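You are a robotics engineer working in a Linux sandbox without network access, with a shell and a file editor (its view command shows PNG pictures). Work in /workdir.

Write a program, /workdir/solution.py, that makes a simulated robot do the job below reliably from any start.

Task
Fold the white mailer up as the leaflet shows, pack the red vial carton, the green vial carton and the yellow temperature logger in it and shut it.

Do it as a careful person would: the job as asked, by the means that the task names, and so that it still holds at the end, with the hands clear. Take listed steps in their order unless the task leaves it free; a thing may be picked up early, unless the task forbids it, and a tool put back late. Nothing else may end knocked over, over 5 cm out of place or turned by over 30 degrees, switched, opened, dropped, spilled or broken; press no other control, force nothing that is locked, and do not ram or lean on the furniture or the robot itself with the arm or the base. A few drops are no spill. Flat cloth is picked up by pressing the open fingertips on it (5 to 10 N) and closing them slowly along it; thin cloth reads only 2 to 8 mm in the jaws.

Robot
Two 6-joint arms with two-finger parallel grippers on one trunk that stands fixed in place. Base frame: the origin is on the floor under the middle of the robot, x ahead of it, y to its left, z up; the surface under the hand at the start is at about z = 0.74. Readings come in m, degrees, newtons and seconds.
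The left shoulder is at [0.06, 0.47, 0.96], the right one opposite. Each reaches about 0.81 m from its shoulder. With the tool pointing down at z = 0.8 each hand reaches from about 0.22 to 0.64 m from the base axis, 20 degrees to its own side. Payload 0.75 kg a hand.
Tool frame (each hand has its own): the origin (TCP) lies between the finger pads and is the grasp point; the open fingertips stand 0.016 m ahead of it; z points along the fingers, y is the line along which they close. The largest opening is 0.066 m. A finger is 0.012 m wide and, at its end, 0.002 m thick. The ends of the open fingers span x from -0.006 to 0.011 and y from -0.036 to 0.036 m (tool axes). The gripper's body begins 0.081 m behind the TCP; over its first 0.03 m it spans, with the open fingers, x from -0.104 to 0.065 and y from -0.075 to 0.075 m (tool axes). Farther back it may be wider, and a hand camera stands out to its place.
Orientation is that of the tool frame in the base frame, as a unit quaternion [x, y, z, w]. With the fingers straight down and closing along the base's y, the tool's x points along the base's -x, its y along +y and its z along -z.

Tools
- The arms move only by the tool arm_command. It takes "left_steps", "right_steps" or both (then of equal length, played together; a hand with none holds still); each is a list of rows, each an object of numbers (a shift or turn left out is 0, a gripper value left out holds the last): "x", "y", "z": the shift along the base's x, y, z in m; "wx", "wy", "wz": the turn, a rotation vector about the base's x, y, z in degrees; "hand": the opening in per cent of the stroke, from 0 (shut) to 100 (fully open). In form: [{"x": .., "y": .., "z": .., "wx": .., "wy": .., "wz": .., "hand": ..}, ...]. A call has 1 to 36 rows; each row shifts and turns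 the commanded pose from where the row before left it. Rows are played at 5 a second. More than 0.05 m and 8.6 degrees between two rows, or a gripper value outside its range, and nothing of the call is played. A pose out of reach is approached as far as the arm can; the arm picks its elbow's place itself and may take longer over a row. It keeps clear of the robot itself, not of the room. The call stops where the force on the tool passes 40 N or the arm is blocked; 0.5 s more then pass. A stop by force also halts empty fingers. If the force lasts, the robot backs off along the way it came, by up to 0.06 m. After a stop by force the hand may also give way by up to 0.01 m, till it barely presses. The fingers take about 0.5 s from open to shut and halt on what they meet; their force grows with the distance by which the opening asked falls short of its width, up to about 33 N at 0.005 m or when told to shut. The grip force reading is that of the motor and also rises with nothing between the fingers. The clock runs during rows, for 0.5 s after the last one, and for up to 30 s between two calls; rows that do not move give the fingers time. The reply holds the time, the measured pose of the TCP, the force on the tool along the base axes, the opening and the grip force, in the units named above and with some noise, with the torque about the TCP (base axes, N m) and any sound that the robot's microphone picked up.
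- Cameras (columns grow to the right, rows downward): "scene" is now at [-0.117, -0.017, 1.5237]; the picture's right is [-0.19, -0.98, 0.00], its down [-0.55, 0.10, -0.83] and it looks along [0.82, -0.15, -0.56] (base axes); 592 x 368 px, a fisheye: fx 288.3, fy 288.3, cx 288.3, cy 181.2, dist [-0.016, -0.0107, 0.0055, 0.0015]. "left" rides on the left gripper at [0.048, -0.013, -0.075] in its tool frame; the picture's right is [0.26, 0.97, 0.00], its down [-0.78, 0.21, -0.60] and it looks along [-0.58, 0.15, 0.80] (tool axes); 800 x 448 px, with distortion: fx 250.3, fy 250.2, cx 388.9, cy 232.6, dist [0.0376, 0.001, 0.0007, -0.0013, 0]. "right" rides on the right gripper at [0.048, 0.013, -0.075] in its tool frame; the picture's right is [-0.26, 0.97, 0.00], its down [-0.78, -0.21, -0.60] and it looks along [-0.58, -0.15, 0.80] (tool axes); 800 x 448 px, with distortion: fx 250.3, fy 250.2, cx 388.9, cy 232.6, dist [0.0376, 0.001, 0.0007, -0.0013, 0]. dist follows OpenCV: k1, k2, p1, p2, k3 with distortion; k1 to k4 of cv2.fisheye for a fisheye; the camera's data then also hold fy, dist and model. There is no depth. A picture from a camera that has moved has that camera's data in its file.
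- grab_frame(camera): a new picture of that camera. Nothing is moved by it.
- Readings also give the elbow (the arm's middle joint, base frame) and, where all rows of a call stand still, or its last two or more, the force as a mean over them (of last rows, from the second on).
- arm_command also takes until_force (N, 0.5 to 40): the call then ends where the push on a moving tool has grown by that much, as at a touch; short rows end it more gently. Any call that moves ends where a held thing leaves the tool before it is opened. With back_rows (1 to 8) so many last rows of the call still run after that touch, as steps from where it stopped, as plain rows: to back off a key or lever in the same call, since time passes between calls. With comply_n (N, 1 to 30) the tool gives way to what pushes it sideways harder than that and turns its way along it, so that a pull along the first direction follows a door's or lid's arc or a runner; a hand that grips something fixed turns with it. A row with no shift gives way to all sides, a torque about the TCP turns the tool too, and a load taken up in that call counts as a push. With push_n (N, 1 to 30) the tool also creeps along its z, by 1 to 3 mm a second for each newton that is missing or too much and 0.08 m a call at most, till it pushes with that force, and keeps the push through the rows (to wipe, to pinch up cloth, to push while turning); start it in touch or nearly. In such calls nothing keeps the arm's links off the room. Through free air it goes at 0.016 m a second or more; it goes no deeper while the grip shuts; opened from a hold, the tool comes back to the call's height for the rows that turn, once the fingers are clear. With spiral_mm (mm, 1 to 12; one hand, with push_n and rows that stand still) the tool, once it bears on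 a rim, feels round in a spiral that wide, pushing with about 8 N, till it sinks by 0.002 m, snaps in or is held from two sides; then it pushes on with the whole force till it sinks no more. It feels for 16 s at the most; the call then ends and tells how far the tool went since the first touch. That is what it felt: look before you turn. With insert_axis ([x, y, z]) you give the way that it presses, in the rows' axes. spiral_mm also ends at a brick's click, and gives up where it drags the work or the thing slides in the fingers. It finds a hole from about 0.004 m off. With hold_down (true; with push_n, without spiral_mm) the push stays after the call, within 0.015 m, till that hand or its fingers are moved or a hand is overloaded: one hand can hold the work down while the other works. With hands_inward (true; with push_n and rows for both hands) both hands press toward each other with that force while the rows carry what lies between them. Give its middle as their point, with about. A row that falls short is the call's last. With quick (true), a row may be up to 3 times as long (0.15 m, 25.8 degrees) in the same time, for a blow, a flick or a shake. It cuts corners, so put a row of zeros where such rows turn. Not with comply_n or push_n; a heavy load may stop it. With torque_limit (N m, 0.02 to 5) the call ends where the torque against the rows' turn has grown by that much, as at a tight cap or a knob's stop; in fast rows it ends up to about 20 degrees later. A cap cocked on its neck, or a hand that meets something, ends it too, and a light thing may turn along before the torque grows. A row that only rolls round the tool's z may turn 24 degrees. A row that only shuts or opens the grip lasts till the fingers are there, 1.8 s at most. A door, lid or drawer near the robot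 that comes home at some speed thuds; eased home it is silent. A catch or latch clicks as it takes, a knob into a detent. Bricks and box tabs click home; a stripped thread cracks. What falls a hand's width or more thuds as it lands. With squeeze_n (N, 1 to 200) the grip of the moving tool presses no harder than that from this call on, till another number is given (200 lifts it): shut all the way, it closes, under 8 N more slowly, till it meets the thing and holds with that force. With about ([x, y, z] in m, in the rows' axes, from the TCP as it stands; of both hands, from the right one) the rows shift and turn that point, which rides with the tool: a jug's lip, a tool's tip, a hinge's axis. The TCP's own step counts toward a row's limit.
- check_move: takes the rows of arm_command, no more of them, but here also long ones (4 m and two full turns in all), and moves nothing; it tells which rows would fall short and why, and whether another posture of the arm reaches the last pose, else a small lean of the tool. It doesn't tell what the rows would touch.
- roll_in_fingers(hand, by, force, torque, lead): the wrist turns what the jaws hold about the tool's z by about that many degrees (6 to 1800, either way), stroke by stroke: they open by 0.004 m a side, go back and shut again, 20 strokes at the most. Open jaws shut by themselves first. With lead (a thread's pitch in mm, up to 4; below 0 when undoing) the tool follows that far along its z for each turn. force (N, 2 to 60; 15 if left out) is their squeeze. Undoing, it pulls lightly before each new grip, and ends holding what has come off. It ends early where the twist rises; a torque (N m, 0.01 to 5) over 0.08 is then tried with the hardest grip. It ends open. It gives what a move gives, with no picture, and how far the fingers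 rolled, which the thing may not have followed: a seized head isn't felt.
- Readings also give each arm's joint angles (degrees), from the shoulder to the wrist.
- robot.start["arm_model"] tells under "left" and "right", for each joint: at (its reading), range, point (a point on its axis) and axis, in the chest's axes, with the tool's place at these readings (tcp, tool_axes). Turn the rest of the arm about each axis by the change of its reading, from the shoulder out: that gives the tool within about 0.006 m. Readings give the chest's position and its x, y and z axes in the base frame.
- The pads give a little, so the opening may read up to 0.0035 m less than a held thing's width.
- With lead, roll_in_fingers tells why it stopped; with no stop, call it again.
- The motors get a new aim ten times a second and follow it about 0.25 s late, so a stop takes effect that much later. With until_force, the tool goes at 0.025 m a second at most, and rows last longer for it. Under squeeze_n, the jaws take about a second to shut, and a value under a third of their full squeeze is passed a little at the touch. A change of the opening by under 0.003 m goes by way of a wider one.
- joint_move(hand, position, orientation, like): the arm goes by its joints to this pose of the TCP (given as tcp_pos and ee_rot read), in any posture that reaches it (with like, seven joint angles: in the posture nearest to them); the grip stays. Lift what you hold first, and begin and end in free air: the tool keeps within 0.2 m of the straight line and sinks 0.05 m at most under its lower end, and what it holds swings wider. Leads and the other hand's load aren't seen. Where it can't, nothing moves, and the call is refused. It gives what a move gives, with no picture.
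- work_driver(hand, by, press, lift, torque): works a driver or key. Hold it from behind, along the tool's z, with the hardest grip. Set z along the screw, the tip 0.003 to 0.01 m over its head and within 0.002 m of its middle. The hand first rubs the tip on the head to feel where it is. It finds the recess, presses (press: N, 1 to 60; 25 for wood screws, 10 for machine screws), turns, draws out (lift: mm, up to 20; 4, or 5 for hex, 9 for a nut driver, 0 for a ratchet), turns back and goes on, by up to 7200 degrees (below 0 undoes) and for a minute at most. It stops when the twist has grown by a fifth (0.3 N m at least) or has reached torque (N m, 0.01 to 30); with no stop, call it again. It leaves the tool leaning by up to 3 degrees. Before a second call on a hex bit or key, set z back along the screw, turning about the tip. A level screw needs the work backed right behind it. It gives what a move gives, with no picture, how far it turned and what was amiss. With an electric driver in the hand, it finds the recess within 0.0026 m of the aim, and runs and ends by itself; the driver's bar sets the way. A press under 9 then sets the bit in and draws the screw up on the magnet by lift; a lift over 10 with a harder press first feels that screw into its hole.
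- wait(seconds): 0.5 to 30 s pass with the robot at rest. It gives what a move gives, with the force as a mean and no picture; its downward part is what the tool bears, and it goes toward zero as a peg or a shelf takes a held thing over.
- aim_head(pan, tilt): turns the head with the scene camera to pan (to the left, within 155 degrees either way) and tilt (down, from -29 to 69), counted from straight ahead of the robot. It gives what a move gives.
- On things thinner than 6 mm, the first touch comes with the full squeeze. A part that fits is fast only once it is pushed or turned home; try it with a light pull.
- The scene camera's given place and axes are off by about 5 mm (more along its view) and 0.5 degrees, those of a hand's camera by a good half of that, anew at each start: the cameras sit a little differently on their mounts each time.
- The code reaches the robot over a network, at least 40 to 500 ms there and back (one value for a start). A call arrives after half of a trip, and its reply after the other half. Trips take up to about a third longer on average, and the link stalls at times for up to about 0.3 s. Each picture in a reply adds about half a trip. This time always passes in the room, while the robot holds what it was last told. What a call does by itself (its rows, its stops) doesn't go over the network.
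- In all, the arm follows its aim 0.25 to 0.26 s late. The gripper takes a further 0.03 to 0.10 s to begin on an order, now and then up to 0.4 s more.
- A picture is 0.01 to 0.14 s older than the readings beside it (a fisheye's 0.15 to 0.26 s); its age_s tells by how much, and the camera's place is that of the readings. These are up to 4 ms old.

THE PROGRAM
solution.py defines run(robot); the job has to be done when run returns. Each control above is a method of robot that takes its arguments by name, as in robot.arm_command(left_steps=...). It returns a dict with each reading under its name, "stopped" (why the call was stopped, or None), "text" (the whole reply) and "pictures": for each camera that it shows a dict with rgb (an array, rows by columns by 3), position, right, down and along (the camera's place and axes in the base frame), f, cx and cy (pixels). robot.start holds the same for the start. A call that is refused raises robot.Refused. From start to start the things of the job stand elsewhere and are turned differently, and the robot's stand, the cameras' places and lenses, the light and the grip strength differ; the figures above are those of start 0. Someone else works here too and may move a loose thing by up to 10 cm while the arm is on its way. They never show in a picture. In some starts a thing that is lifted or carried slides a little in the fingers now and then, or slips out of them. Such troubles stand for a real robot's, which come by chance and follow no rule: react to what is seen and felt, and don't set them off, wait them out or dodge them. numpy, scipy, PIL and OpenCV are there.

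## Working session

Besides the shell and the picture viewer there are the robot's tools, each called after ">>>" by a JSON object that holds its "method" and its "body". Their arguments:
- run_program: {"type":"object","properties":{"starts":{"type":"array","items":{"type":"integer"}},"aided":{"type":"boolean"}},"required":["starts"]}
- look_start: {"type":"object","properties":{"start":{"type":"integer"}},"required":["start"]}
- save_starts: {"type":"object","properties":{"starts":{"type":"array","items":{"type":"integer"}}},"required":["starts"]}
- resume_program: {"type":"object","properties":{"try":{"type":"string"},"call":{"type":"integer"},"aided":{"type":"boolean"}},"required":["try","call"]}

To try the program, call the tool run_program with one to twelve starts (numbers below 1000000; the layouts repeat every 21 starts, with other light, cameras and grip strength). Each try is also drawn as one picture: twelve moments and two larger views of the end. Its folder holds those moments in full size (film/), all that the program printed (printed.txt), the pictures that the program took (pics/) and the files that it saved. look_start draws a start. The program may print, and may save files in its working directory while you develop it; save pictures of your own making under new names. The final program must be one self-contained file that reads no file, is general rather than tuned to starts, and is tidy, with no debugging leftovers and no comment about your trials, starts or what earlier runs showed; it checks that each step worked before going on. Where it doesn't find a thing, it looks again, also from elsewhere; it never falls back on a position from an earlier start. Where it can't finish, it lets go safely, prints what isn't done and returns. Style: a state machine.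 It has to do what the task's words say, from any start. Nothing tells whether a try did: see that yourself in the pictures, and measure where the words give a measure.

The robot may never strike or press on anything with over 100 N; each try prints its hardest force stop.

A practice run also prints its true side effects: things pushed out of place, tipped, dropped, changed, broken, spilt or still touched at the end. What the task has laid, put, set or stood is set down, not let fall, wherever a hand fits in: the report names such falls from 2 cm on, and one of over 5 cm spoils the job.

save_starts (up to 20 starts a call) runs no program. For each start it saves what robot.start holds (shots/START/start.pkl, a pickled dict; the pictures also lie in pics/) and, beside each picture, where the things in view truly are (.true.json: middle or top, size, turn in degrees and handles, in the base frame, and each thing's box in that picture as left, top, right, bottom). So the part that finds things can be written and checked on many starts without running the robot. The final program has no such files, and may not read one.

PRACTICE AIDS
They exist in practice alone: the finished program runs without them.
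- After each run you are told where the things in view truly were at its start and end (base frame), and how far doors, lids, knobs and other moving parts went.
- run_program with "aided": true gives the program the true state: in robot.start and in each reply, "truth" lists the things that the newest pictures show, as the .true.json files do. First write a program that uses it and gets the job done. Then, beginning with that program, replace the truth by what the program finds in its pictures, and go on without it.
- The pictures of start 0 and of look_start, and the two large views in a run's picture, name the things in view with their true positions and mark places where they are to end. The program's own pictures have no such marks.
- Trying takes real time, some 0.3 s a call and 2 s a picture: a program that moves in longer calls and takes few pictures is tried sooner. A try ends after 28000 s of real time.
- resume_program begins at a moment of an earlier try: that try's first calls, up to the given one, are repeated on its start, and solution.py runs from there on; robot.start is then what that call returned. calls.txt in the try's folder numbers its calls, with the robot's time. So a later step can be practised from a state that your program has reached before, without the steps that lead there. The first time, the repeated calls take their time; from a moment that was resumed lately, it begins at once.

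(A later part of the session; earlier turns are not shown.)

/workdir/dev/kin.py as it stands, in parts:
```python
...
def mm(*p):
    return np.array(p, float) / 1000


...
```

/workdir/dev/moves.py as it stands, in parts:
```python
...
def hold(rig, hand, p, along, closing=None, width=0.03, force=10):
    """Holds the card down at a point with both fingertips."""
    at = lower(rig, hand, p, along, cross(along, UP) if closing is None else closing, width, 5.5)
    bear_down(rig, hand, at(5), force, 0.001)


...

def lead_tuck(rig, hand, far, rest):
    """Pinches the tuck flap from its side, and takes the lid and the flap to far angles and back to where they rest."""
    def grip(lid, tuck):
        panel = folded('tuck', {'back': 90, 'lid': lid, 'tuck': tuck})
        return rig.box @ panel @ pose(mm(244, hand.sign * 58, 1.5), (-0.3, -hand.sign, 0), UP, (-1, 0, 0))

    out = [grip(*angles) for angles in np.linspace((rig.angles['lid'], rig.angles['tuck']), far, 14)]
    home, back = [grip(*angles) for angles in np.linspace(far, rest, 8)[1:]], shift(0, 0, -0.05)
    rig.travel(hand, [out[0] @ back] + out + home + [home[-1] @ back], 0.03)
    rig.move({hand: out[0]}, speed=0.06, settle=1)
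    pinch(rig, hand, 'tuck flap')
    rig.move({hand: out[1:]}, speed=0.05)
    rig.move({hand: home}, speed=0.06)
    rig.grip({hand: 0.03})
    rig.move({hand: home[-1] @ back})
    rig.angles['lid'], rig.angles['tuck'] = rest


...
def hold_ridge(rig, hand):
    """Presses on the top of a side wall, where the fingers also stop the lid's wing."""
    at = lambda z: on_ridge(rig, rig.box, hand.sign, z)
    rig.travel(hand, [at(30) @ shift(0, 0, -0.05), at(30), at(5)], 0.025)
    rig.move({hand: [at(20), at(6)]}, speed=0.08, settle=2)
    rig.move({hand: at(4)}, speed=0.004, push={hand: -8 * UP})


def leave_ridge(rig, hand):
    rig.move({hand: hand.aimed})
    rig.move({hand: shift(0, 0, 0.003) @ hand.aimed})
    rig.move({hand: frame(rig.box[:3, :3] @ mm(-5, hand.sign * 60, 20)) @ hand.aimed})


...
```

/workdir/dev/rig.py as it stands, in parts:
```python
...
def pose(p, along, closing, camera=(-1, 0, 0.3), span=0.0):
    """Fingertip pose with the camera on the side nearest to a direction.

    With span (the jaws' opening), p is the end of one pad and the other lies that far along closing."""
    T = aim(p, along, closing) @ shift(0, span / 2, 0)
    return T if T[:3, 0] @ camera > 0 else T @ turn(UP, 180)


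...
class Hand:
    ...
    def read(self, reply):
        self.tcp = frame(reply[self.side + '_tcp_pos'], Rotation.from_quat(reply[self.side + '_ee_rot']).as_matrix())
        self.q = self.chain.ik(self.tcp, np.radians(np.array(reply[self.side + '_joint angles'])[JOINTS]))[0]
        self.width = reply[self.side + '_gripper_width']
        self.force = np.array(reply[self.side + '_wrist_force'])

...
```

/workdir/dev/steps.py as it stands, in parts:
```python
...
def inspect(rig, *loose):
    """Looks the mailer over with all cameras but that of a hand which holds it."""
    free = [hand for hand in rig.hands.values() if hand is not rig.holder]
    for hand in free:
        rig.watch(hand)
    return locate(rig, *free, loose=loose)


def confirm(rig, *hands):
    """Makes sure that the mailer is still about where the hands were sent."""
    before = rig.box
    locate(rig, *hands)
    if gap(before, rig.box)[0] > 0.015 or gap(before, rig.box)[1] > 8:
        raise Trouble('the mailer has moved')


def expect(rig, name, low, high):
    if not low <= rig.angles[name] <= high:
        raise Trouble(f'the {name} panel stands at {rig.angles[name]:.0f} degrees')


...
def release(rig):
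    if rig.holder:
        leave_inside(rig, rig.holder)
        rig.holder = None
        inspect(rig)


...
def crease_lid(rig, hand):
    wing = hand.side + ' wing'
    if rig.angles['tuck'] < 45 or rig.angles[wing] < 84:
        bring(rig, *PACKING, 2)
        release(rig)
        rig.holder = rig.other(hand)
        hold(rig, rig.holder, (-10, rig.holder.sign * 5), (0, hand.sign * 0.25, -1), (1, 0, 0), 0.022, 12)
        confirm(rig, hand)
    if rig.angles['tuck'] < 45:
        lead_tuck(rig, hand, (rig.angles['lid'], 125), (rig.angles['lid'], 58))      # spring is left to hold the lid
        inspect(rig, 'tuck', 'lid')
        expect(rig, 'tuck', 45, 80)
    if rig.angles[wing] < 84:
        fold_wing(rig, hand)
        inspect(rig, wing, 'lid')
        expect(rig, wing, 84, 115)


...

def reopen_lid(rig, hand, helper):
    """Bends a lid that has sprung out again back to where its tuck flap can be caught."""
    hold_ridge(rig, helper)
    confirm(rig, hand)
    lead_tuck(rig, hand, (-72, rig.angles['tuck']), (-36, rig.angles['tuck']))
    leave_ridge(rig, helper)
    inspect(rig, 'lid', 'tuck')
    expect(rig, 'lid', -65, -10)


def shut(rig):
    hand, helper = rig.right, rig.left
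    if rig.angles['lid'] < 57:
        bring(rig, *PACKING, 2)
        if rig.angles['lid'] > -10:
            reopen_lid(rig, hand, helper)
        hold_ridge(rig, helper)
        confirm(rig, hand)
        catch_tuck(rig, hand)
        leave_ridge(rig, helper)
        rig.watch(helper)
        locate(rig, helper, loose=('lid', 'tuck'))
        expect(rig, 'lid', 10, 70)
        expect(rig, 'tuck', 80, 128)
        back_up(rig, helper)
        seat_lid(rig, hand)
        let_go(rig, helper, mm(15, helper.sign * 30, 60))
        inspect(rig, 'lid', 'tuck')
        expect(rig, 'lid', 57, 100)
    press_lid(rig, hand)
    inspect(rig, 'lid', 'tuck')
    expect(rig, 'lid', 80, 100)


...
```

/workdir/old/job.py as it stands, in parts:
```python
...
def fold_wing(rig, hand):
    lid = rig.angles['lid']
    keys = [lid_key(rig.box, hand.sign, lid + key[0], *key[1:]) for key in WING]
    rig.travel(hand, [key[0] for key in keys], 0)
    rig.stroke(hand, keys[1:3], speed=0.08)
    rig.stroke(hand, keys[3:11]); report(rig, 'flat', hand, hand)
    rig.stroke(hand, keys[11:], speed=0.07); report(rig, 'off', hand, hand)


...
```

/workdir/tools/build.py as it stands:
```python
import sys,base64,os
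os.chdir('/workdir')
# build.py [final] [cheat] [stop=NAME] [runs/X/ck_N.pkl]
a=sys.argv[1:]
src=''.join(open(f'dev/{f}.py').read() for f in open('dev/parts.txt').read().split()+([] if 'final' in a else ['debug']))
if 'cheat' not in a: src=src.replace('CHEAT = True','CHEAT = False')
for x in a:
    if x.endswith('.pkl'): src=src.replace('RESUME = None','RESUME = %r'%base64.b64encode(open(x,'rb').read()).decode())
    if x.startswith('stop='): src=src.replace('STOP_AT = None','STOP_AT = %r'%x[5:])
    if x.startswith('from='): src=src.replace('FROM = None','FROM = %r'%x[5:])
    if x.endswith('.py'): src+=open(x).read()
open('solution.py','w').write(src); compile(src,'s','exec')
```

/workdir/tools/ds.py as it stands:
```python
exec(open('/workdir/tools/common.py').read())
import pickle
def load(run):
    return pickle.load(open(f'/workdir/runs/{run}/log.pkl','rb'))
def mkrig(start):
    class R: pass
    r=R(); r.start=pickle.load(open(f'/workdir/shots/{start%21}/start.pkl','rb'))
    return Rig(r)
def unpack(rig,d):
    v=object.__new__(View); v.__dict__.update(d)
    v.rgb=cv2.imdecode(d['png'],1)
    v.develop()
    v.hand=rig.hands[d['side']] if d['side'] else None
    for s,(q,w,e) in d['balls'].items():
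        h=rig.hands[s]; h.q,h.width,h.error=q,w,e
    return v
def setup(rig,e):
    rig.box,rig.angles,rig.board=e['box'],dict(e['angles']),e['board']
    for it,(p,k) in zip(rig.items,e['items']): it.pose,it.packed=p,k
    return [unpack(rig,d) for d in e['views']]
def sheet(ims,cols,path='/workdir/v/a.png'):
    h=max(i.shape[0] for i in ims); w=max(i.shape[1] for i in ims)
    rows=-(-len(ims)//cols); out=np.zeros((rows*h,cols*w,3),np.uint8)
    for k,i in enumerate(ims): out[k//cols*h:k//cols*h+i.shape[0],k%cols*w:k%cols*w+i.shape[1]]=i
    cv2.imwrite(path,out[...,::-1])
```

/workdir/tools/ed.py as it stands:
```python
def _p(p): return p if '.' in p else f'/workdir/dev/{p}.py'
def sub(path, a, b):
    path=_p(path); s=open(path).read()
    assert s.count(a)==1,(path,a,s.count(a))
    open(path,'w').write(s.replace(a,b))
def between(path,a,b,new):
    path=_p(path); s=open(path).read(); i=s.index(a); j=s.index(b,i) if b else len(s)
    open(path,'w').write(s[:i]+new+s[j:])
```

```bash
cd /workdir; python3 - <<'E'
exec(open('/workdir/tools/ed.py').read())
sub('moves','def lead_tuck(rig, hand, far, rest):','def lead_tuck(rig, hand, u, far, rest):')
sub('moves','''Pinches the tuck flap from its side, and takes the lid and the flap to far angles and back to where they rest.''','''Pinches the tuck flap from its side at u, and takes the lid and the flap to far angles and back to rest.''')
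sub('moves','pose(mm(244, hand.sign * 58, 1.5)','pose(mm(u, hand.sign * 58, 1.5)')
sub('steps',"""        lead_tuck(rig, hand, (rig.angles['lid'], 125), (rig.angles['lid'], 58))      # spring is left to hold the lid
""","""        lid = rig.angles['lid']
        lead_tuck(rig, hand, 244, (lid, 125), (lid, 58))      # no farther: the flap's spring is to hold the lid shut
""")
sub('steps',"""        hold(rig, rig.holder, (-10, rig.holder.sign * 5), (0, hand.sign * 0.25, -1), (1, 0, 0), 0.022, 12)
""","""        if any(item.packed for item in rig.items):
            hold_ridge(rig, rig.holder)
        else:
            hold(rig, rig.holder, (-10, rig.holder.sign * 5), (0, hand.sign * 0.25, -1), (1, 0, 0), 0.022, 12)
""")
between('steps','def reopen_lid','def shut(rig)','''def reopen_lid(rig, hand, helper):
    """Bends a lid that has sprung out again back to where it was, and creases its wings anew."""
    hold_ridge(rig, helper)
    confirm(rig, hand)
    lead_tuck(rig, hand, 256, (-80, rig.angles['tuck']), (-42, rig.angles['tuck']))
    leave_ridge(rig, helper)
    inspect(rig, 'lid', 'tuck')
    expect(rig, 'lid', -65, -10)
    for side in (hand, helper):
        rig.angles[side.side + ' wing'] = 80
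        crease_lid(rig, side)
    release(rig)


''')
E
python3 tools/build.py; python3 tools/dry.py 0,7,13 | cut -c1-250
```

```text
0 22s 615 r>0.28,0.33,90 g>0.52,0.33,90 y>0.35,-0.47,0
7 21s 608 r>0.26,0.31,0 g>0.53,0.31,0 y>0.26,-0.40,0
13 21s 608 r>0.26,0.31,0 g>0.52,0.33,90 y>0.46,-0.47,0
('item', 'back wall', 'bring/slide', 'l') 0 @7
```

>>> {"method": "run_program", "body": {"starts": [33,36,37,41,47,52,42,43,44,45,46,48], "aided": true}}

```text
start 33: the program ran to its end; ended at 1318 s after 984 calls; force stops 1, the hardest at 43 N; side effects: none; picture: runs/097_start33/film.png
truly, at the start (base frame, m): white mailer middle [0.337, -0.13, 0.741], turned -111.0 degrees; red vial carton middle [0.317, 0.309, 0.756], turned -113.0 degrees; white mailer inside top [0.341, -0.131, 0.743], turned -111.0 degrees; green vial carton middle [0.39, 0.252, 0.756], turned -59.0 degrees; yellow temperature logger middle [0.396, -0.426, 0.749], turned -123.0 degrees; white mailer right back ear middle [0.375, -0.266, 0.741], turned to 0.0 degrees (shut 90.0, open 0.0); white mailer right outer wall middle [0.292, -0.247, 0.741], turned to -0.0 degrees (shut 90.0, open 0.0); white mailer back wall middle [0.417, -0.161, 0.741], turned to -0.0 degrees (shut 90.0, open 0.0); white mailer right wall top middle [0.28, -0.279, 0.741], turned to 0.0 degrees (shut 90.0, open 0.0); white mailer right lid wing middle [0.458, -0.289, 0.741], turned to 0.0 degrees (shut 90.0, open 0.0); white mailer right inner wall middle [0.267, -0.311, 0.741], turned to 0.0 degrees (shut 90.0, open 0.0); white mailer lid middle [0.495, -0.191, 0.741], turned to -0.0 degrees (shut 90.0, open 0.0); white mailer right front ear middle [0.218, -0.206, 0.741], turned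 to -0.0 degrees (shut 90.0, open 0.0); white mailer front wall middle [0.257, -0.099, 0.741], turned to 0.0 degrees (shut 90.0, open 0.0); white mailer left back ear middle [0.456, -0.054, 0.741], turned to 0.0 degrees (shut 90.0, open 0.0); white mailer left outer wall middle [0.382, -0.013, 0.741], turned to -0.0 degrees (shut 90.0, open 0.0)
truly, at the end (base frame, m): white mailer lid middle [0.32, -0.01, 0.826], turned to 64.3 degrees (shut 90.0, open 0.0); white mailer right wall top middle [0.32, -0.1, 0.804], turned to 93.0 degrees (shut 90.0, open 0.0); white mailer tuck flap middle [0.268, -0.013, 0.82], turned to 105.0 degrees (shut 90.0, open 0.0); white mailer right outer wall middle [0.32, -0.104, 0.773], turned to 89.6 degrees (shut 90.0, open 0.0); white mailer front wall middle [0.26, -0.014, 0.773], turned to 89.1 degrees (shut 90.0, open 0.0); white mailer back wall middle [0.368, -0.007, 0.773], turned to 91.2 degrees (shut 90.0, open 0.0); white mailer left lid wing middle [0.305, 0.071, 0.805], turned to 90.7 degrees (shut 90.0, open 0.0); white mailer left wall top middle [0.309, 0.08, 0.804], turned to 93.0 degrees (shut 90.0, open 0.0); white mailer left outer wall middle [0.309, 0.083, 0.773], turned to 89.6 degrees (shut 90.0, open 0.0); leaflet middle [0.724, -0.024, 0.873], turned -91.0 degrees
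truly, parts that move: white mailer right back ear turns from 90 (shut) to 0 (open) degrees: 0 at the start, -74.7 to 172 on the way, 89.5 at the end; white mailer right outer wall turns from 90 (shut) to 0 (open) degrees: -0 at the start, -2.1 to 90.4 on the way, 89.6 at the end; white mailer back wall turns from 90 (shut) to 0 (open) degrees: -0 at the start, -0 to 161.9 on the way, 91.2 at the end; white mailer right wall top turns from 90 (shut) to 0 (open) degrees: 0 at the start, -0.4 to 98.3 on the way, 93 at the end; white mailer right lid wing turns from 90 (shut) to 0 (open) degrees: 0 at the start, -2.4 to 172 on the way, 94.1 at the end; white mailer right inner wall turns from 90 (shut) to 0 (open) degrees: 0 at the start, -0.1 to 110.5 on the way, 86.2 at the end; white mailer lid turns from 90 (shut) to 0 (open) degrees: -0 at the start, -96.1 to 67.9 on the way, 64.3 at the end; white mailer right front ear turns from 90 (shut) to 0 (open) degrees: -0 at the start, -77.9 to 172 on the way, 89.5 at the end
right wing: the right wing panel stands at 13 degrees
@556 shut: the lid panel stands at 24 degrees
@782 shut: stopped in row 2 (left hand): the force on the tool passed its limit at 43 N
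@800 shut: the lid does not go down
@949 shut: the lid does not go down
@964 shut: the lid does not go down
not done: shut
END shut 984 Rbe=90 Router=90 back=91 Rtop=93 Rwing=94 Rinner=86 lid=64 Rfe=90 front=89 Lbe=90 Louter=90 tuck=105 Ltop=93 Lfe=90 Linner=86 Lwing=91 cpu 88

start 36: the program ran to its end; ended at 1223 s after 837 calls; force stops 0; side effects: none; picture: runs/097_start36/film.png
truly, at the start (base frame, m): white mailer middle [0.288, 0.046, 0.741], turned -80.0 degrees; red vial carton middle [0.399, 0.263, 0.756], turned -54.0 degrees; white mailer inside top [0.292, 0.047, 0.743], turned -80.0 degrees; green vial carton middle [0.567, 0.224, 0.756], turned -52.0 degrees; yellow temperature logger middle [0.337, -0.411, 0.749], turned -123.0 degrees; white mailer left back ear middle [0.351, 0.172, 0.741], turned to 0.0 degrees (shut 90.0, open 0.0); white mailer left lid wing middle [0.437, 0.179, 0.741], turned to 0.0 degrees (shut 90.0, open 0.0); white mailer left wall top middle [0.26, 0.203, 0.741], turned to 0.0 degrees (shut 90.0, open 0.0); white mailer left outer wall middle [0.266, 0.169, 0.741], turned to -0.0 degrees (shut 90.0, open 0.0); white mailer left inner wall middle [0.254, 0.237, 0.741], turned to 0.0 degrees (shut 90.0, open 0.0); white mailer right outer wall middle [0.309, -0.077, 0.741], turned to -0.0 degrees (shut 90.0, open 0.0); white mailer right wall top middle [0.315, -0.112, 0.741], turned to 0.0 degrees (shut 90.0, open 0.0); white mailer right front ear middle [0.224, -0.081, 0.741], turned to -0.0 degrees (shut 90.0, open 0.0); white mailer right inner wall middle [0.321, -0.145, 0.741], turned to 0.0 degrees (shut 90.0, open 0.0); white mailer back wall middle [0.372, 0.061, 0.741], turned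 to -0.0 degrees (shut 90.0, open 0.0); white mailer lid middle [0.455, 0.075, 0.741], turned to -0.0 degrees (shut 90.0, open 0.0)
truly, at the end (base frame, m): white mailer left wall top middle [0.325, 0.075, 0.804], turned to 93.3 degrees (shut 90.0, open 0.0); white mailer left outer wall middle [0.325, 0.079, 0.773], turned to 89.6 degrees (shut 90.0, open 0.0); white mailer left lid wing middle [0.327, 0.068, 0.779], turned to 89.0 degrees (shut 90.0, open 0.0); white mailer right wall top middle [0.333, -0.105, 0.805], turned to 90.4 degrees (shut 90.0, open 0.0); white mailer left inner wall middle [0.325, 0.072, 0.773], turned to 86.0 degrees (shut 90.0, open 0.0); white mailer right outer wall middle [0.333, -0.108, 0.773], turned to 89.6 degrees (shut 90.0, open 0.0); white mailer right inner wall middle [0.332, -0.101, 0.773], turned to 89.0 degrees (shut 90.0, open 0.0); white mailer right lid wing middle [0.333, -0.097, 0.779], turned to 89.8 degrees (shut 90.0, open 0.0); white mailer lid middle [0.329, -0.015, 0.802], turned to 91.3 degrees (shut 90.0, open 0.0); white mailer back wall middle [0.382, -0.013, 0.773], turned to 91.2 degrees (shut 90.0, open 0.0); white mailer front wall middle [0.274, -0.017, 0.773], turned to 89.1 degrees (shut 90.0, open 0.0)
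truly, parts that move: white mailer left back ear turns from 90 (shut) to 0 (open) degrees: 0 at the start, -76.1 to 172 on the way, 89.5 at the end; white mailer left lid wing turns from 90 (shut) to 0 (open) degrees: 0 at the start, -11.8 to 172 on the way, 89 at the end; white mailer left wall top turns from 90 (shut) to 0 (open) degrees: 0 at the start, -0.1 to 98.1 on the way, 93.3 at the end; white mailer left outer wall turns from 90 (shut) to 0 (open) degrees: -0 at the start, -0.1 to 90.4 on the way, 89.6 at the end; white mailer left inner wall turns from 90 (shut) to 0 (open) degrees: 0 at the start, -0.1 to 109.5 on the way, 86 at the end; white mailer right outer wall turns from 90 (shut) to 0 (open) degrees: -0 at the start, -2.8 to 90.4 on the way, 89.6 at the end; white mailer right wall top turns from 90 (shut) to 0 (open) degrees: 0 at the start, 0 to 98 on the way, 90.4 at the end; white mailer right front ear turns from 90 (shut) to 0 (open) degrees: -0 at the start, -77.9 to 172 on the way, 89.5 at the end
shut: the lid does not go down
@785 shut: the lid does not go down
@800 shut: the lid does not go down
@815 END shut 837 Lbe=90 Lwing=89 Ltop=93 Louter=90 Linner=86 Router=90 Rtop=90 Rfe=90 Rinner=89 back=91 lid=91 Rbe=90 front=89 tuck=88 Lfe=90 Rwing=90 cpu 67

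start 37: the program ran to its end; ended at 661 s after 478 calls; force stops 0; side effects: none; picture: runs/097_start37/film.png
truly, at the start (base frame, m): white mailer middle [0.321, -0.103, 0.741], turned -108.0 degrees; red vial carton middle [0.245, 0.258, 0.756], turned -95.0 degrees; white mailer inside top [0.325, -0.104, 0.743], turned -108.0 degrees; green vial carton middle [0.493, 0.272, 0.756], turned -64.0 degrees; yellow temperature logger middle [0.253, -0.377, 0.749], turned -103.0 degrees; white mailer left inner wall middle [0.38, 0.082, 0.741], turned to 0.0 degrees (shut 90.0, open 0.0); white mailer left wall top middle [0.37, 0.05, 0.741], turned to 0.0 degrees (shut 90.0, open 0.0); white mailer left outer wall middle [0.359, 0.016, 0.741], turned to -0.0 degrees (shut 90.0, open 0.0); white mailer left front ear middle [0.276, 0.031, 0.741], turned to -0.0 degrees (shut 90.0, open 0.0); white mailer left back ear middle [0.436, -0.02, 0.741], turned to 0.0 degrees (shut 90.0, open 0.0); white mailer right outer wall middle [0.283, -0.222, 0.741], turned to -0.0 degrees (shut 90.0, open 0.0); white mailer right back ear middle [0.367, -0.237, 0.741], turned to 0.0 degrees (shut 90.0, open 0.0); white mailer right wall top middle [0.273, -0.255, 0.741], turned to 0.0 degrees (shut 90.0, open 0.0); white mailer back wall middle [0.403, -0.129, 0.741], turned to -0.0 degrees (shut 90.0, open 0.0); white mailer right front ear middle [0.206, -0.186, 0.741], turned to -0.0 degrees (shut 90.0, open 0.0); white mailer front wall middle [0.24, -0.077, 0.741], turned to 0.0 degrees (shut 90.0, open 0.0)
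truly, at the end (base frame, m): white mailer middle [0.373, -0.038, 0.741], turned -94.0 degrees; red vial carton middle [0.258, 0.308, 0.756], turned -179.0 degrees; white mailer inside top [0.377, -0.038, 0.743], turned -94.0 degrees; green vial carton middle [0.53, 0.312, 0.756], turned 0.0 degrees; yellow temperature logger middle [0.258, -0.404, 0.749], turned 180.0 degrees; white mailer left front ear middle [0.349, 0.054, 0.772], turned to 89.5 degrees (shut 90.0, open 0.0); white mailer left back ear middle [0.412, 0.05, 0.773], turned to 90.0 degrees (shut 90.0, open 0.0); white mailer left lid wing middle [0.477, 0.061, 0.84], turned to 3.4 degrees (shut 90.0, open 0.0); white mailer front wall middle [0.319, -0.034, 0.773], turned to 89.0 degrees (shut 90.0, open 0.0); white mailer back wall middle [0.43, -0.041, 0.773], turned to 85.7 degrees (shut 90.0, open 0.0); white mailer lid middle [0.471, -0.044, 0.839], turned to -44.7 degrees (shut 90.0, open 0.0); white mailer left outer wall middle [0.381, 0.087, 0.742], turned to 0.1 degrees (shut 90.0, open 0.0); white mailer left wall top middle [0.384, 0.122, 0.742], turned to 0.1 degrees (shut 90.0, open 0.0); white mailer left inner wall middle [0.386, 0.156, 0.742], turned to -0.1 degrees (shut 90.0, open 0.0); white mailer right front ear middle [0.297, -0.141, 0.771], turned to -39.2 degrees (shut 90.0, open 0.0); white mailer right inner wall middle [0.361, -0.231, 0.742], turned to -0.1 degrees (shut 90.0, open 0.0)
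truly, parts that move: white mailer left inner wall turns from 90 (shut) to 0 (open) degrees: 0 at the start, -0.1 to 0 on the way, -0.1 at the end; white mailer left wall top turns from 90 (shut) to 0 (open) degrees: 0 at the start, -0.1 to 1 on the way, 0.1 at the end; white mailer left outer wall turns from 90 (shut) to 0 (open) degrees: -0 at the start, -0.1 to 1.9 on the way, 0.1 at the end; white mailer left front ear turns from 90 (shut) to 0 (open) degrees: -0 at the start, -78.2 to 172 on the way, 89.5 at the end; white mailer left back ear turns from 90 (shut) to 0 (open) degrees: 0 at the start, -75.5 to 172 on the way, 90 at the end; white mailer right outer wall turns from 90 (shut) to 0 (open) degrees: -0 at the start, -1.2 to 0.8 on the way, 0.1 at the end; white mailer right back ear turns from 90 (shut) to 0 (open) degrees: 0 at the start, -75.5 to 0.3 on the way, -37 at the end; white mailer right wall top turns from 90 (shut) to 0 (open) degrees: 0 at the start, -0.2 to 0.7 on the way, -0.1 at the end
right ears: out of reach
@353 right ears: out of reach
@382 right ears: out of reach
@412 right ears: out of reach
@441 right ears: out of reach
not done: right ears, right side, left side, set sides, right wing, left wing, red carton, green carton, logger, shut
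END right ears 478 Linner=-0 Ltop=0 Louter=0 Lfe=90 Lbe=90 Router=0 Rbe=-37 Rtop=-0 back=86 Rfe=-39 front=89 Rinner=-0 Rwing=0 lid=-45 tuck=-1 Lwing=3 cpu 58

start 41: the program ran to its end; ended at 1081 s after 799 calls; force stops 1, the hardest at 40 N; side effects: none; picture: runs/097_start41/film.png
truly, at the start (base frame, m): white mailer middle [0.279, -0.088, 0.741], turned -56.0 degrees; red vial carton middle [0.24, 0.24, 0.756], turned -61.0 degrees; white mailer inside top [0.282, -0.086, 0.743], turned -56.0 degrees; green vial carton middle [0.397, 0.252, 0.756], turned -93.0 degrees; yellow temperature logger middle [0.439, -0.444, 0.749], turned -76.0 degrees; white mailer left lid wing middle [0.36, 0.094, 0.741], turned to 0.0 degrees (shut 90.0, open 0.0); white mailer left back ear middle [0.285, 0.053, 0.741], turned to 0.0 degrees (shut 90.0, open 0.0); white mailer right outer wall middle [0.349, -0.192, 0.741], turned to -0.0 degrees (shut 90.0, open 0.0); white mailer right wall top middle [0.368, -0.221, 0.741], turned to 0.0 degrees (shut 90.0, open 0.0); white mailer right back ear middle [0.412, -0.135, 0.741], turned to 0.0 degrees (shut 90.0, open 0.0); white mailer right front ear middle [0.273, -0.229, 0.741], turned to -0.0 degrees (shut 90.0, open 0.0); white mailer lid middle [0.419, 0.007, 0.741], turned to -0.0 degrees (shut 90.0, open 0.0); white mailer back wall middle [0.35, -0.04, 0.741], turned to -0.0 degrees (shut 90.0, open 0.0); white mailer front wall middle [0.208, -0.136, 0.741], turned to 0.0 degrees (shut 90.0, open 0.0); white mailer right inner wall middle [0.388, -0.249, 0.741], turned to 0.0 degrees (shut 90.0, open 0.0); white mailer tuck flap middle [0.486, 0.052, 0.741], turned to -0.0 degrees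 (shut 90.0, open 0.0)
truly, at the end (base frame, m): white mailer left wall top middle [0.37, 0.078, 0.804], turned to 93.2 degrees (shut 90.0, open 0.0); white mailer left outer wall middle [0.37, 0.081, 0.773], turned to 89.6 degrees (shut 90.0, open 0.0); white mailer left lid wing middle [0.371, 0.07, 0.779], turned to 89.6 degrees (shut 90.0, open 0.0); white mailer left inner wall middle [0.37, 0.074, 0.773], turned to 86.2 degrees (shut 90.0, open 0.0); white mailer right wall top middle [0.364, -0.102, 0.805], turned to 88.0 degrees (shut 90.0, open 0.0); white mailer right outer wall middle [0.364, -0.106, 0.773], turned to 89.6 degrees (shut 90.0, open 0.0); white mailer right inner wall middle [0.364, -0.098, 0.774], turned to 91.4 degrees (shut 90.0, open 0.0); white mailer right lid wing middle [0.366, -0.094, 0.779], turned to 89.5 degrees (shut 90.0, open 0.0); white mailer lid middle [0.368, -0.012, 0.802], turned to 91.8 degrees (shut 90.0, open 0.0); white mailer front wall middle [0.313, -0.01, 0.773], turned to 89.7 degrees (shut 90.0, open 0.0); white mailer back wall middle [0.421, -0.014, 0.773], turned to 90.7 degrees (shut 90.0, open 0.0)
truly, parts that move: white mailer left lid wing turns from 90 (shut) to 0 (open) degrees: 0 at the start, -14.8 to 172 on the way, 89.6 at the end; white mailer left back ear turns from 90 (shut) to 0 (open) degrees: 0 at the start, -75.7 to 172 on the way, 89.5 at the end; white mailer right outer wall turns from 90 (shut) to 0 (open) degrees: -0 at the start, -2.8 to 90.3 on the way, 89.6 at the end; white mailer right wall top turns from 90 (shut) to 0 (open) degrees: 0 at the start, -0.3 to 99.1 on the way, 88 at the end; white mailer right back ear turns from 90 (shut) to 0 (open) degrees: 0 at the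 start, -75.7 to 172 on the way, 89.5 at the end; white mailer right front ear turns from 90 (shut) to 0 (open) degrees: -0 at the start, -78 to 172 on the way, 89.5 at the end; white mailer lid turns from 90 (shut) to 0 (open) degrees: -0 at the start, -94.6 to 91.9 on the way, 91.8 at the end; white mailer back wall turns from 90 (shut) to 0 (open) degrees: -0 at the start, -0 to 162.1 on the way, 90.7 at the end
back wall: stopped in row 4 (right hand): the force on the tool passed its limit at 40 N
@30 END shut 799 Lwing=90 Lbe=90 Router=90 Rtop=88 Rbe=90 Rfe=90 lid=92 back=91 front=90 Rinner=91 tuck=88 Rwing=90 Louter=90 Ltop=93 Linner=86 Lfe=90 cpu 66

start 47: the program ran to its end; ended at 1009 s after 766 calls; force stops 0; side effects: none; picture: runs/097_start47/film.png
truly, at the start (base frame, m): white mailer middle [0.332, -0.025, 0.741], turned -112.0 degrees; red vial carton middle [0.313, 0.259, 0.756], turned -118.0 degrees; white mailer inside top [0.336, -0.027, 0.743], turned -112.0 degrees; green vial carton middle [0.524, 0.234, 0.756], turned -89.0 degrees; yellow temperature logger middle [0.484, -0.469, 0.749], turned -127.0 degrees; white mailer left front ear middle [0.296, 0.111, 0.741], turned to -0.0 degrees (shut 90.0, open 0.0); white mailer left outer wall middle [0.379, 0.091, 0.741], turned to -0.0 degrees (shut 90.0, open 0.0); white mailer left wall top middle [0.391, 0.123, 0.741], turned to 0.0 degrees (shut 90.0, open 0.0); white mailer left inner wall middle [0.404, 0.155, 0.741], turned to 0.0 degrees (shut 90.0, open 0.0); white mailer front wall middle [0.253, 0.006, 0.741], turned to 0.0 degrees (shut 90.0, open 0.0); white mailer left back ear middle [0.453, 0.049, 0.741], turned to 0.0 degrees (shut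 90.0, open 0.0); white mailer right outer wall middle [0.286, -0.142, 0.741], turned to -0.0 degrees (shut 90.0, open 0.0); white mailer right back ear middle [0.369, -0.162, 0.741], turned to 0.0 degrees (shut 90.0, open 0.0); white mailer right wall top middle [0.273, -0.174, 0.741], turned to 0.0 degrees (shut 90.0, open 0.0); white mailer back wall middle [0.412, -0.057, 0.741], turned to -0.0 degrees (shut 90.0, open 0.0); white mailer right inner wall middle [0.261, -0.206, 0.741], turned to 0.0 degrees (shut 90.0, open 0.0)
truly, at the end (base frame, m): white mailer left wall top middle [0.358, 0.073, 0.804], turned to 93.5 degrees (shut 90.0, open 0.0); white mailer left outer wall middle [0.359, 0.076, 0.773], turned to 89.6 degrees (shut 90.0, open 0.0); white mailer right wall top middle [0.353, -0.107, 0.804], turned to 93.3 degrees (shut 90.0, open 0.0); white mailer left lid wing middle [0.359, 0.065, 0.779], turned to 90.0 degrees (shut 90.0, open 0.0); white mailer left inner wall middle [0.358, 0.069, 0.773], turned to 85.8 degrees (shut 90.0, open 0.0); white mailer right outer wall middle [0.353, -0.111, 0.773], turned to 89.6 degrees (shut 90.0, open 0.0); white mailer right lid wing middle [0.355, -0.099, 0.779], turned to 89.4 degrees (shut 90.0, open 0.0); white mailer right inner wall middle [0.353, -0.103, 0.773], turned to 86.0 degrees (shut 90.0, open 0.0); white mailer lid middle [0.356, -0.017, 0.802], turned to 91.3 degrees (shut 90.0, open 0.0); white mailer front wall middle [0.301, -0.015, 0.773], turned to 89.1 degrees (shut 90.0, open 0.0); white mailer back wall middle [0.409, -0.019, 0.773], turned to 91.2 degrees (shut 90.0, open 0.0); leaflet middle [0.75, -0.194, 0.873], turned -89.0 degrees; spare grid tray middle [0.598, 0.63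, 0.914], turned -90.0 degrees
truly, parts that move: white mailer left front ear turns from 90 (shut) to 0 (open) degrees: -0 at the start, -78 to 172 on the way, 89.5 at the end; white mailer left outer wall turns from 90 (shut) to 0 (open) degrees: -0 at the start, -0.1 to 90.4 on the way, 89.6 at the end; white mailer left wall top turns from 90 (shut) to 0 (open) degrees: 0 at the start, -0.1 to 98.6 on the way, 93.5 at the end; white mailer left inner wall turns from 90 (shut) to 0 (open) degrees: 0 at the start, -0.1 to 110.7 on the way, 85.8 at the end; white mailer front wall turns from 90 (shut) to 0 (open) degrees: 0 at the start, 0 to 163.1 on the way, 89.1 at the end; white mailer left back ear turns from 90 (shut) to 0 (open) degrees: 0 at the start, -77.3 to 172 on the way, 89.5 at the end; white mailer right outer wall turns from 90 (shut) to 0 (open) degrees: -0 at the start, -2.2 to 90.3 on the way, 89.6 at the end; white mailer right back ear turns from 90 (shut) to 0 (open) degrees: 0 at the start, -77.3 to 172 on the way, 89.5 at the end
END shut 766 Lfe=90 Louter=90 Ltop=94 Linner=86 front=89 Lbe=90 Router=90 Rbe=90 Rtop=93 back=91 Rinner=86 Rfe=90 Rwing=89 lid=91 Lwing=90 tuck=88 cpu 56

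start 52: the program ran to its end; ended at 1269 s after 787 calls; force stops 0; side effects: none; picture: runs/097_start52/film.png
truly, at the start (base frame, m): white mailer middle [0.295, -0.059, 0.741], turned -104.0 degrees; red vial carton middle [0.304, 0.249, 0.756], turned -121.0 degrees; white mailer inside top [0.299, -0.06, 0.743], turned -104.0 degrees; green vial carton middle [0.417, 0.26, 0.756], turned -78.0 degrees; yellow temperature logger middle [0.429, -0.432, 0.749], turned -84.0 degrees; white mailer left wall top middle [0.334, 0.096, 0.741], turned to 0.0 degrees (shut 90.0, open 0.0); white mailer left inner wall middle [0.343, 0.129, 0.741], turned to 0.0 degrees (shut 90.0, open 0.0); white mailer left outer wall middle [0.326, 0.062, 0.741], turned to -0.0 degrees (shut 90.0, open 0.0); white mailer left front ear middle [0.241, 0.072, 0.741], turned to -0.0 degrees (shut 90.0, open 0.0); white mailer left back ear middle [0.404, 0.031, 0.741], turned to 0.0 degrees (shut 90.0, open 0.0); white mailer right outer wall middle [0.264, -0.18, 0.741], turned to -0.0 degrees (shut 90.0, open 0.0); white mailer right front ear middle [0.185, -0.148, 0.741], turned to -0.0 degrees (shut 90.0, open 0.0); white mailer front wall middle [0.212, -0.038, 0.741], turned to 0.0 degrees (shut 90.0, open 0.0); white mailer right wall top middle [0.255, -0.214, 0.741], turned to 0.0 degrees (shut 90.0, open 0.0); white mailer right back ear middle [0.348, -0.19, 0.741], turned to 0.0 degrees (shut 90.0, open 0.0); white mailer back wall middle [0.378, -0.08, 0.741], turned to -0.0 degrees (shut 90.0, open 0.0)
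truly, at the end (base frame, m): white mailer left wall top middle [0.359, 0.074, 0.804], turned to 93.0 degrees (shut 90.0, open 0.0); white mailer right wall top middle [0.35, -0.106, 0.805], turned to 83.4 degrees (shut 90.0, open 0.0); white mailer left outer wall middle [0.359, 0.077, 0.773], turned to 89.6 degrees (shut 90.0, open 0.0); white mailer left lid wing middle [0.359, 0.065, 0.779], turned to 91.0 degrees (shut 90.0, open 0.0); white mailer left inner wall middle [0.358, 0.07, 0.773], turned to 86.4 degrees (shut 90.0, open 0.0); white mailer right outer wall middle [0.35, -0.11, 0.773], turned to 89.6 degrees (shut 90.0, open 0.0); white mailer right inner wall middle [0.35, -0.103, 0.774], turned to 95.9 degrees (shut 90.0, open 0.0); white mailer lid middle [0.354, -0.016, 0.802], turned to 91.3 degrees (shut 90.0, open 0.0); white mailer front wall middle [0.3, -0.014, 0.773], turned to 89.2 degrees (shut 90.0, open 0.0); white mailer back wall middle [0.407, -0.019, 0.773], turned to 91.2 degrees (shut 90.0, open 0.0); leaflet middle [0.709, -0.12, 0.873], turned -88.0 degrees
truly, parts that move: white mailer left wall top turns from 90 (shut) to 0 (open) degrees: 0 at the start, -0.1 to 98.7 on the way, 93 at the end; white mailer left inner wall turns from 90 (shut) to 0 (open) degrees: 0 at the start, -0.1 to 110.2 on the way, 86.4 at the end; white mailer left outer wall turns from 90 (shut) to 0 (open) degrees: -0 at the start, -0.1 to 90.3 on the way, 89.6 at the end; white mailer left front ear turns from 90 (shut) to 0 (open) degrees: -0 at the start, -78.1 to 172 on the way, 89.5 at the end; white mailer left back ear turns from 90 (shut) to 0 (open) degrees: 0 at the start, -74.8 to 172 on the way, 89.5 at the end; white mailer right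 outer wall turns from 90 (shut) to 0 (open) degrees: -0 at the start, -1.3 to 90.3 on the way, 89.6 at the end; white mailer right front ear turns from 90 (shut) to 0 (open) degrees: -0 at the start, -78.1 to 172 on the way, 89.5 at the end; white mailer front wall turns from 90 (shut) to 0 (open) degrees: 0 at the start, 0 to 163 on the way, 89.2 at the end
END shut 787 Ltop=93 Linner=86 Louter=90 Lfe=90 Lbe=90 Router=90 Rfe=90 front=89 Rtop=83 Rbe=90 back=91 Rinner=96 Rwing=90 lid=91 Lwing=91 tuck=88 cpu 59

start 42: the program ran to its end; ended at 1159 s after 756 calls; force stops 0; side effects: none; picture: runs/097_start42/film.png
truly, at the start (base frame, m): white mailer middle [0.323, -0.028, 0.741], turned -106.0 degrees; red vial carton middle [0.319, 0.277, 0.756], turned -115.0 degrees; white mailer inside top [0.327, -0.029, 0.743], turned -106.0 degrees; green vial carton middle [0.436, 0.258, 0.756], turned -93.0 degrees; yellow temperature logger middle [0.35, -0.436, 0.749], turned -130.0 degrees; white mailer left outer wall middle [0.358, 0.092, 0.741], turned to -0.0 degrees (shut 90.0, open 0.0); white mailer left wall top middle [0.367, 0.126, 0.741], turned to 0.0 degrees (shut 90.0, open 0.0); white mailer left front ear middle [0.274, 0.105, 0.741], turned to -0.0 degrees (shut 90.0, open 0.0); white mailer left inner wall middle [0.377, 0.159, 0.741], turned to 0.0 degrees (shut 90.0, open 0.0); white mailer left back ear middle [0.435, 0.058, 0.741], turned to 0.0 degrees (shut 90.0, open 0.0); white mailer right outer wall middle [0.288, -0.148, 0.741], turned to -0.0 degrees (shut 90.0, open 0.0); white mailer right back ear middle [0.372, -0.16, 0.741], turned to 0.0 degrees (shut 90.0, open 0.0); white mailer right wall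 top middle [0.278, -0.181, 0.741], turned to 0.0 degrees (shut 90.0, open 0.0); white mailer front wall middle [0.241, -0.004, 0.741], turned to 0.0 degrees (shut 90.0, open 0.0); white mailer right inner wall middle [0.269, -0.214, 0.741], turned to 0.0 degrees (shut 90.0, open 0.0); white mailer back wall middle [0.405, -0.051, 0.741], turned to -0.0 degrees (shut 90.0, open 0.0)
truly, at the end (base frame, m): white mailer left wall top middle [0.363, 0.079, 0.804], turned to 93.2 degrees (shut 90.0, open 0.0); white mailer left outer wall middle [0.362, 0.082, 0.773], turned to 89.6 degrees (shut 90.0, open 0.0); white mailer right wall top middle [0.365, -0.101, 0.805], turned to 86.4 degrees (shut 90.0, open 0.0); white mailer left lid wing middle [0.366, 0.071, 0.779], turned to 90.7 degrees (shut 90.0, open 0.0); white mailer left inner wall middle [0.363, 0.075, 0.773], turned to 86.2 degrees (shut 90.0, open 0.0); white mailer right outer wall middle [0.365, -0.105, 0.773], turned to 89.6 degrees (shut 90.0, open 0.0); white mailer right inner wall middle [0.365, -0.098, 0.774], turned to 92.9 degrees (shut 90.0, open 0.0); white mailer right lid wing middle [0.368, -0.093, 0.779], turned to 90.1 degrees (shut 90.0, open 0.0); white mailer lid middle [0.366, -0.011, 0.802], turned to 93.1 degrees (shut 90.0, open 0.0); white mailer back wall middle [0.418, -0.01, 0.773], turned to 89.4 degrees (shut 90.0, open 0.0); white mailer front wall middle [0.31, -0.012, 0.773], turned to 90.7 degrees (shut 90.0, open 0.0); leaflet middle [0.715, -0.106, 0.873], turned -88.0 degrees
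truly, parts that move: white mailer left outer wall turns from 90 (shut) to 0 (open) degrees: -0 at the start, -0.1 to 90.3 on the way, 89.6 at the end; white mailer left wall top turns from 90 (shut) to 0 (open) degrees: 0 at the start, -0.1 to 97.8 on the way, 93.2 at the end; white mailer left front ear turns from 90 (shut) to 0 (open) degrees: -0 at the start, -78.3 to 172 on the way, 89.5 at the end; white mailer left inner wall turns from 90 (shut) to 0 (open) degrees: 0 at the start, -0.1 to 110.1 on the way, 86.2 at the end; white mailer left back ear turns from 90 (shut) to 0 (open) degrees: 0 at the start, -75 to 172 on the way, 89.5 at the end; white mailer right outer wall turns from 90 (shut) to 0 (open) degrees: -0 at the start, -3 to 90.3 on the way, 89.6 at the end; white mailer right back ear turns from 90 (shut) to 0 (open) degrees: 0 at the start, -75 to 172 on the way, 89.5 at the end; white mailer right wall top turns from 90 (shut) to 0 (open) degrees: 0 at the start, -0.2 to 98 on the way, 86.4 at the end
END shut 756 Louter=90 Ltop=93 Lfe=90 Linner=86 Lbe=90 Router=90 Rbe=90 Rtop=86 front=91 Rinner=93 back=89 Rfe=90 Rwing=90 lid=93 Lwing=91 tuck=87 cpu 55

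start 43: the program ran to its end; ended at 1063 s after 763 calls; force stops 0; side effects: none; picture: runs/097_start43/film.png
truly, at the start (base frame, m): white mailer middle [0.314, -0.061, 0.741], turned -99.0 degrees; red vial carton middle [0.312, 0.287, 0.756], turned -81.0 degrees; white mailer inside top [0.318, -0.062, 0.743], turned -99.0 degrees; green vial carton middle [0.515, 0.235, 0.756], turned -79.0 degrees; yellow temperature logger middle [0.285, -0.377, 0.749], turned -92.0 degrees; white mailer right outer wall middle [0.294, -0.184, 0.741], turned to -0.0 degrees (shut 90.0, open 0.0); white mailer right back ear middle [0.379, -0.187, 0.741], turned to 0.0 degrees (shut 90.0, open 0.0); white mailer back wall middle [0.399, -0.075, 0.741], turned to -0.0 degrees (shut 90.0, open 0.0); white mailer right wall top middle [0.288, -0.219, 0.741], turned to 0.0 degrees (shut 90.0, open 0.0); white mailer right front ear middle [0.213, -0.16, 0.741], turned to -0.0 degrees (shut 90.0, open 0.0); white mailer front wall middle [0.23, -0.047, 0.741], turned to 0.0 degrees (shut 90.0, open 0.0); white mailer right inner wall middle [0.283, -0.253, 0.741], turned to 0.0 degrees (shut 90.0, open 0.0); white mailer right lid wing middle [0.465, -0.192, 0.741], turned to 0.0 degrees (shut 90.0, open 0.0); white mailer lid middle [0.481, -0.088, 0.741], turned to -0.0 degrees (shut 90.0, open 0.0); white mailer left front ear middle [0.249, 0.065, 0.741], turned to -0.0 degrees (shut 90.0, open 0.0); white mailer left wall top middle [0.34, 0.097, 0.741], turned to 0.0 degrees (shut 90.0, open 0.0)
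truly, at the end (base frame, m): white mailer left wall top middle [0.37, 0.075, 0.804], turned to 93.7 degrees (shut 90.0, open 0.0); white mailer left outer wall middle [0.37, 0.078, 0.773], turned to 89.6 degrees (shut 90.0, open 0.0); white mailer right wall top middle [0.354, -0.105, 0.805], turned to 88.7 degrees (shut 90.0, open 0.0); white mailer left lid wing middle [0.371, 0.066, 0.779], turned to 90.3 degrees (shut 90.0, open 0.0); white mailer left inner wall middle [0.369, 0.071, 0.773], turned to 85.7 degrees (shut 90.0, open 0.0); white mailer right outer wall middle [0.353, -0.108, 0.773], turned to 89.6 degrees (shut 90.0, open 0.0); white mailer right inner wall middle [0.354, -0.101, 0.774], turned to 90.7 degrees (shut 90.0, open 0.0); white mailer right lid wing middle [0.356, -0.097, 0.779], turned to 89.9 degrees (shut 90.0, open 0.0); white mailer lid middle [0.362, -0.015, 0.802], turned to 91.7 degrees (shut 90.0, open 0.0); white mailer front wall middle [0.308, -0.01, 0.773], turned to 89.6 degrees (shut 90.0, open 0.0); white mailer back wall middle [0.415, -0.02, 0.773], turned to 90.8 degrees (shut 90.0, open 0.0)
truly, parts that move: white mailer right outer wall turns from 90 (shut) to 0 (open) degrees: -0 at the start, -1.2 to 90.3 on the way, 89.6 at the end; white mailer right back ear turns from 90 (shut) to 0 (open) degrees: 0 at the start, -78.6 to 172 on the way, 89.5 at the end; white mailer back wall turns from 90 (shut) to 0 (open) degrees: -0 at the start, -0 to 163.1 on the way, 90.8 at the end; white mailer right wall top turns from 90 (shut) to 0 (open) degrees: 0 at the start, -0.2 to 98.7 on the way, 88.7 at the end; white mailer right front ear turns from 90 (shut) to 0 (open) degrees: -0 at the start, -78.2 to 172 on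 the way, 89.5 at the end; white mailer front wall turns from 90 (shut) to 0 (open) degrees: 0 at the start, 0 to 163.1 on the way, 89.6 at the end; white mailer right inner wall turns from 90 (shut) to 0 (open) degrees: 0 at the start, 0 to 112 on the way, 90.7 at the end; white mailer right lid wing turns from 90 (shut) to 0 (open) degrees: 0 at the start, -8.6 to 172 on the way, 89.9 at the end
END shut 763 Router=90 Rbe=90 back=91 Rtop=89 Rfe=90 front=90 Rinner=91 Rwing=90 lid=92 Lfe=90 Ltop=94 Lbe=90 Louter=90 Linner=86 Lwing=90 tuck=88 cpu 55

start 44: the program ran to its end; ended at 1156 s after 884 calls; force stops 3, the hardest at 40 N; side effects: none; picture: runs/097_start44/film.png
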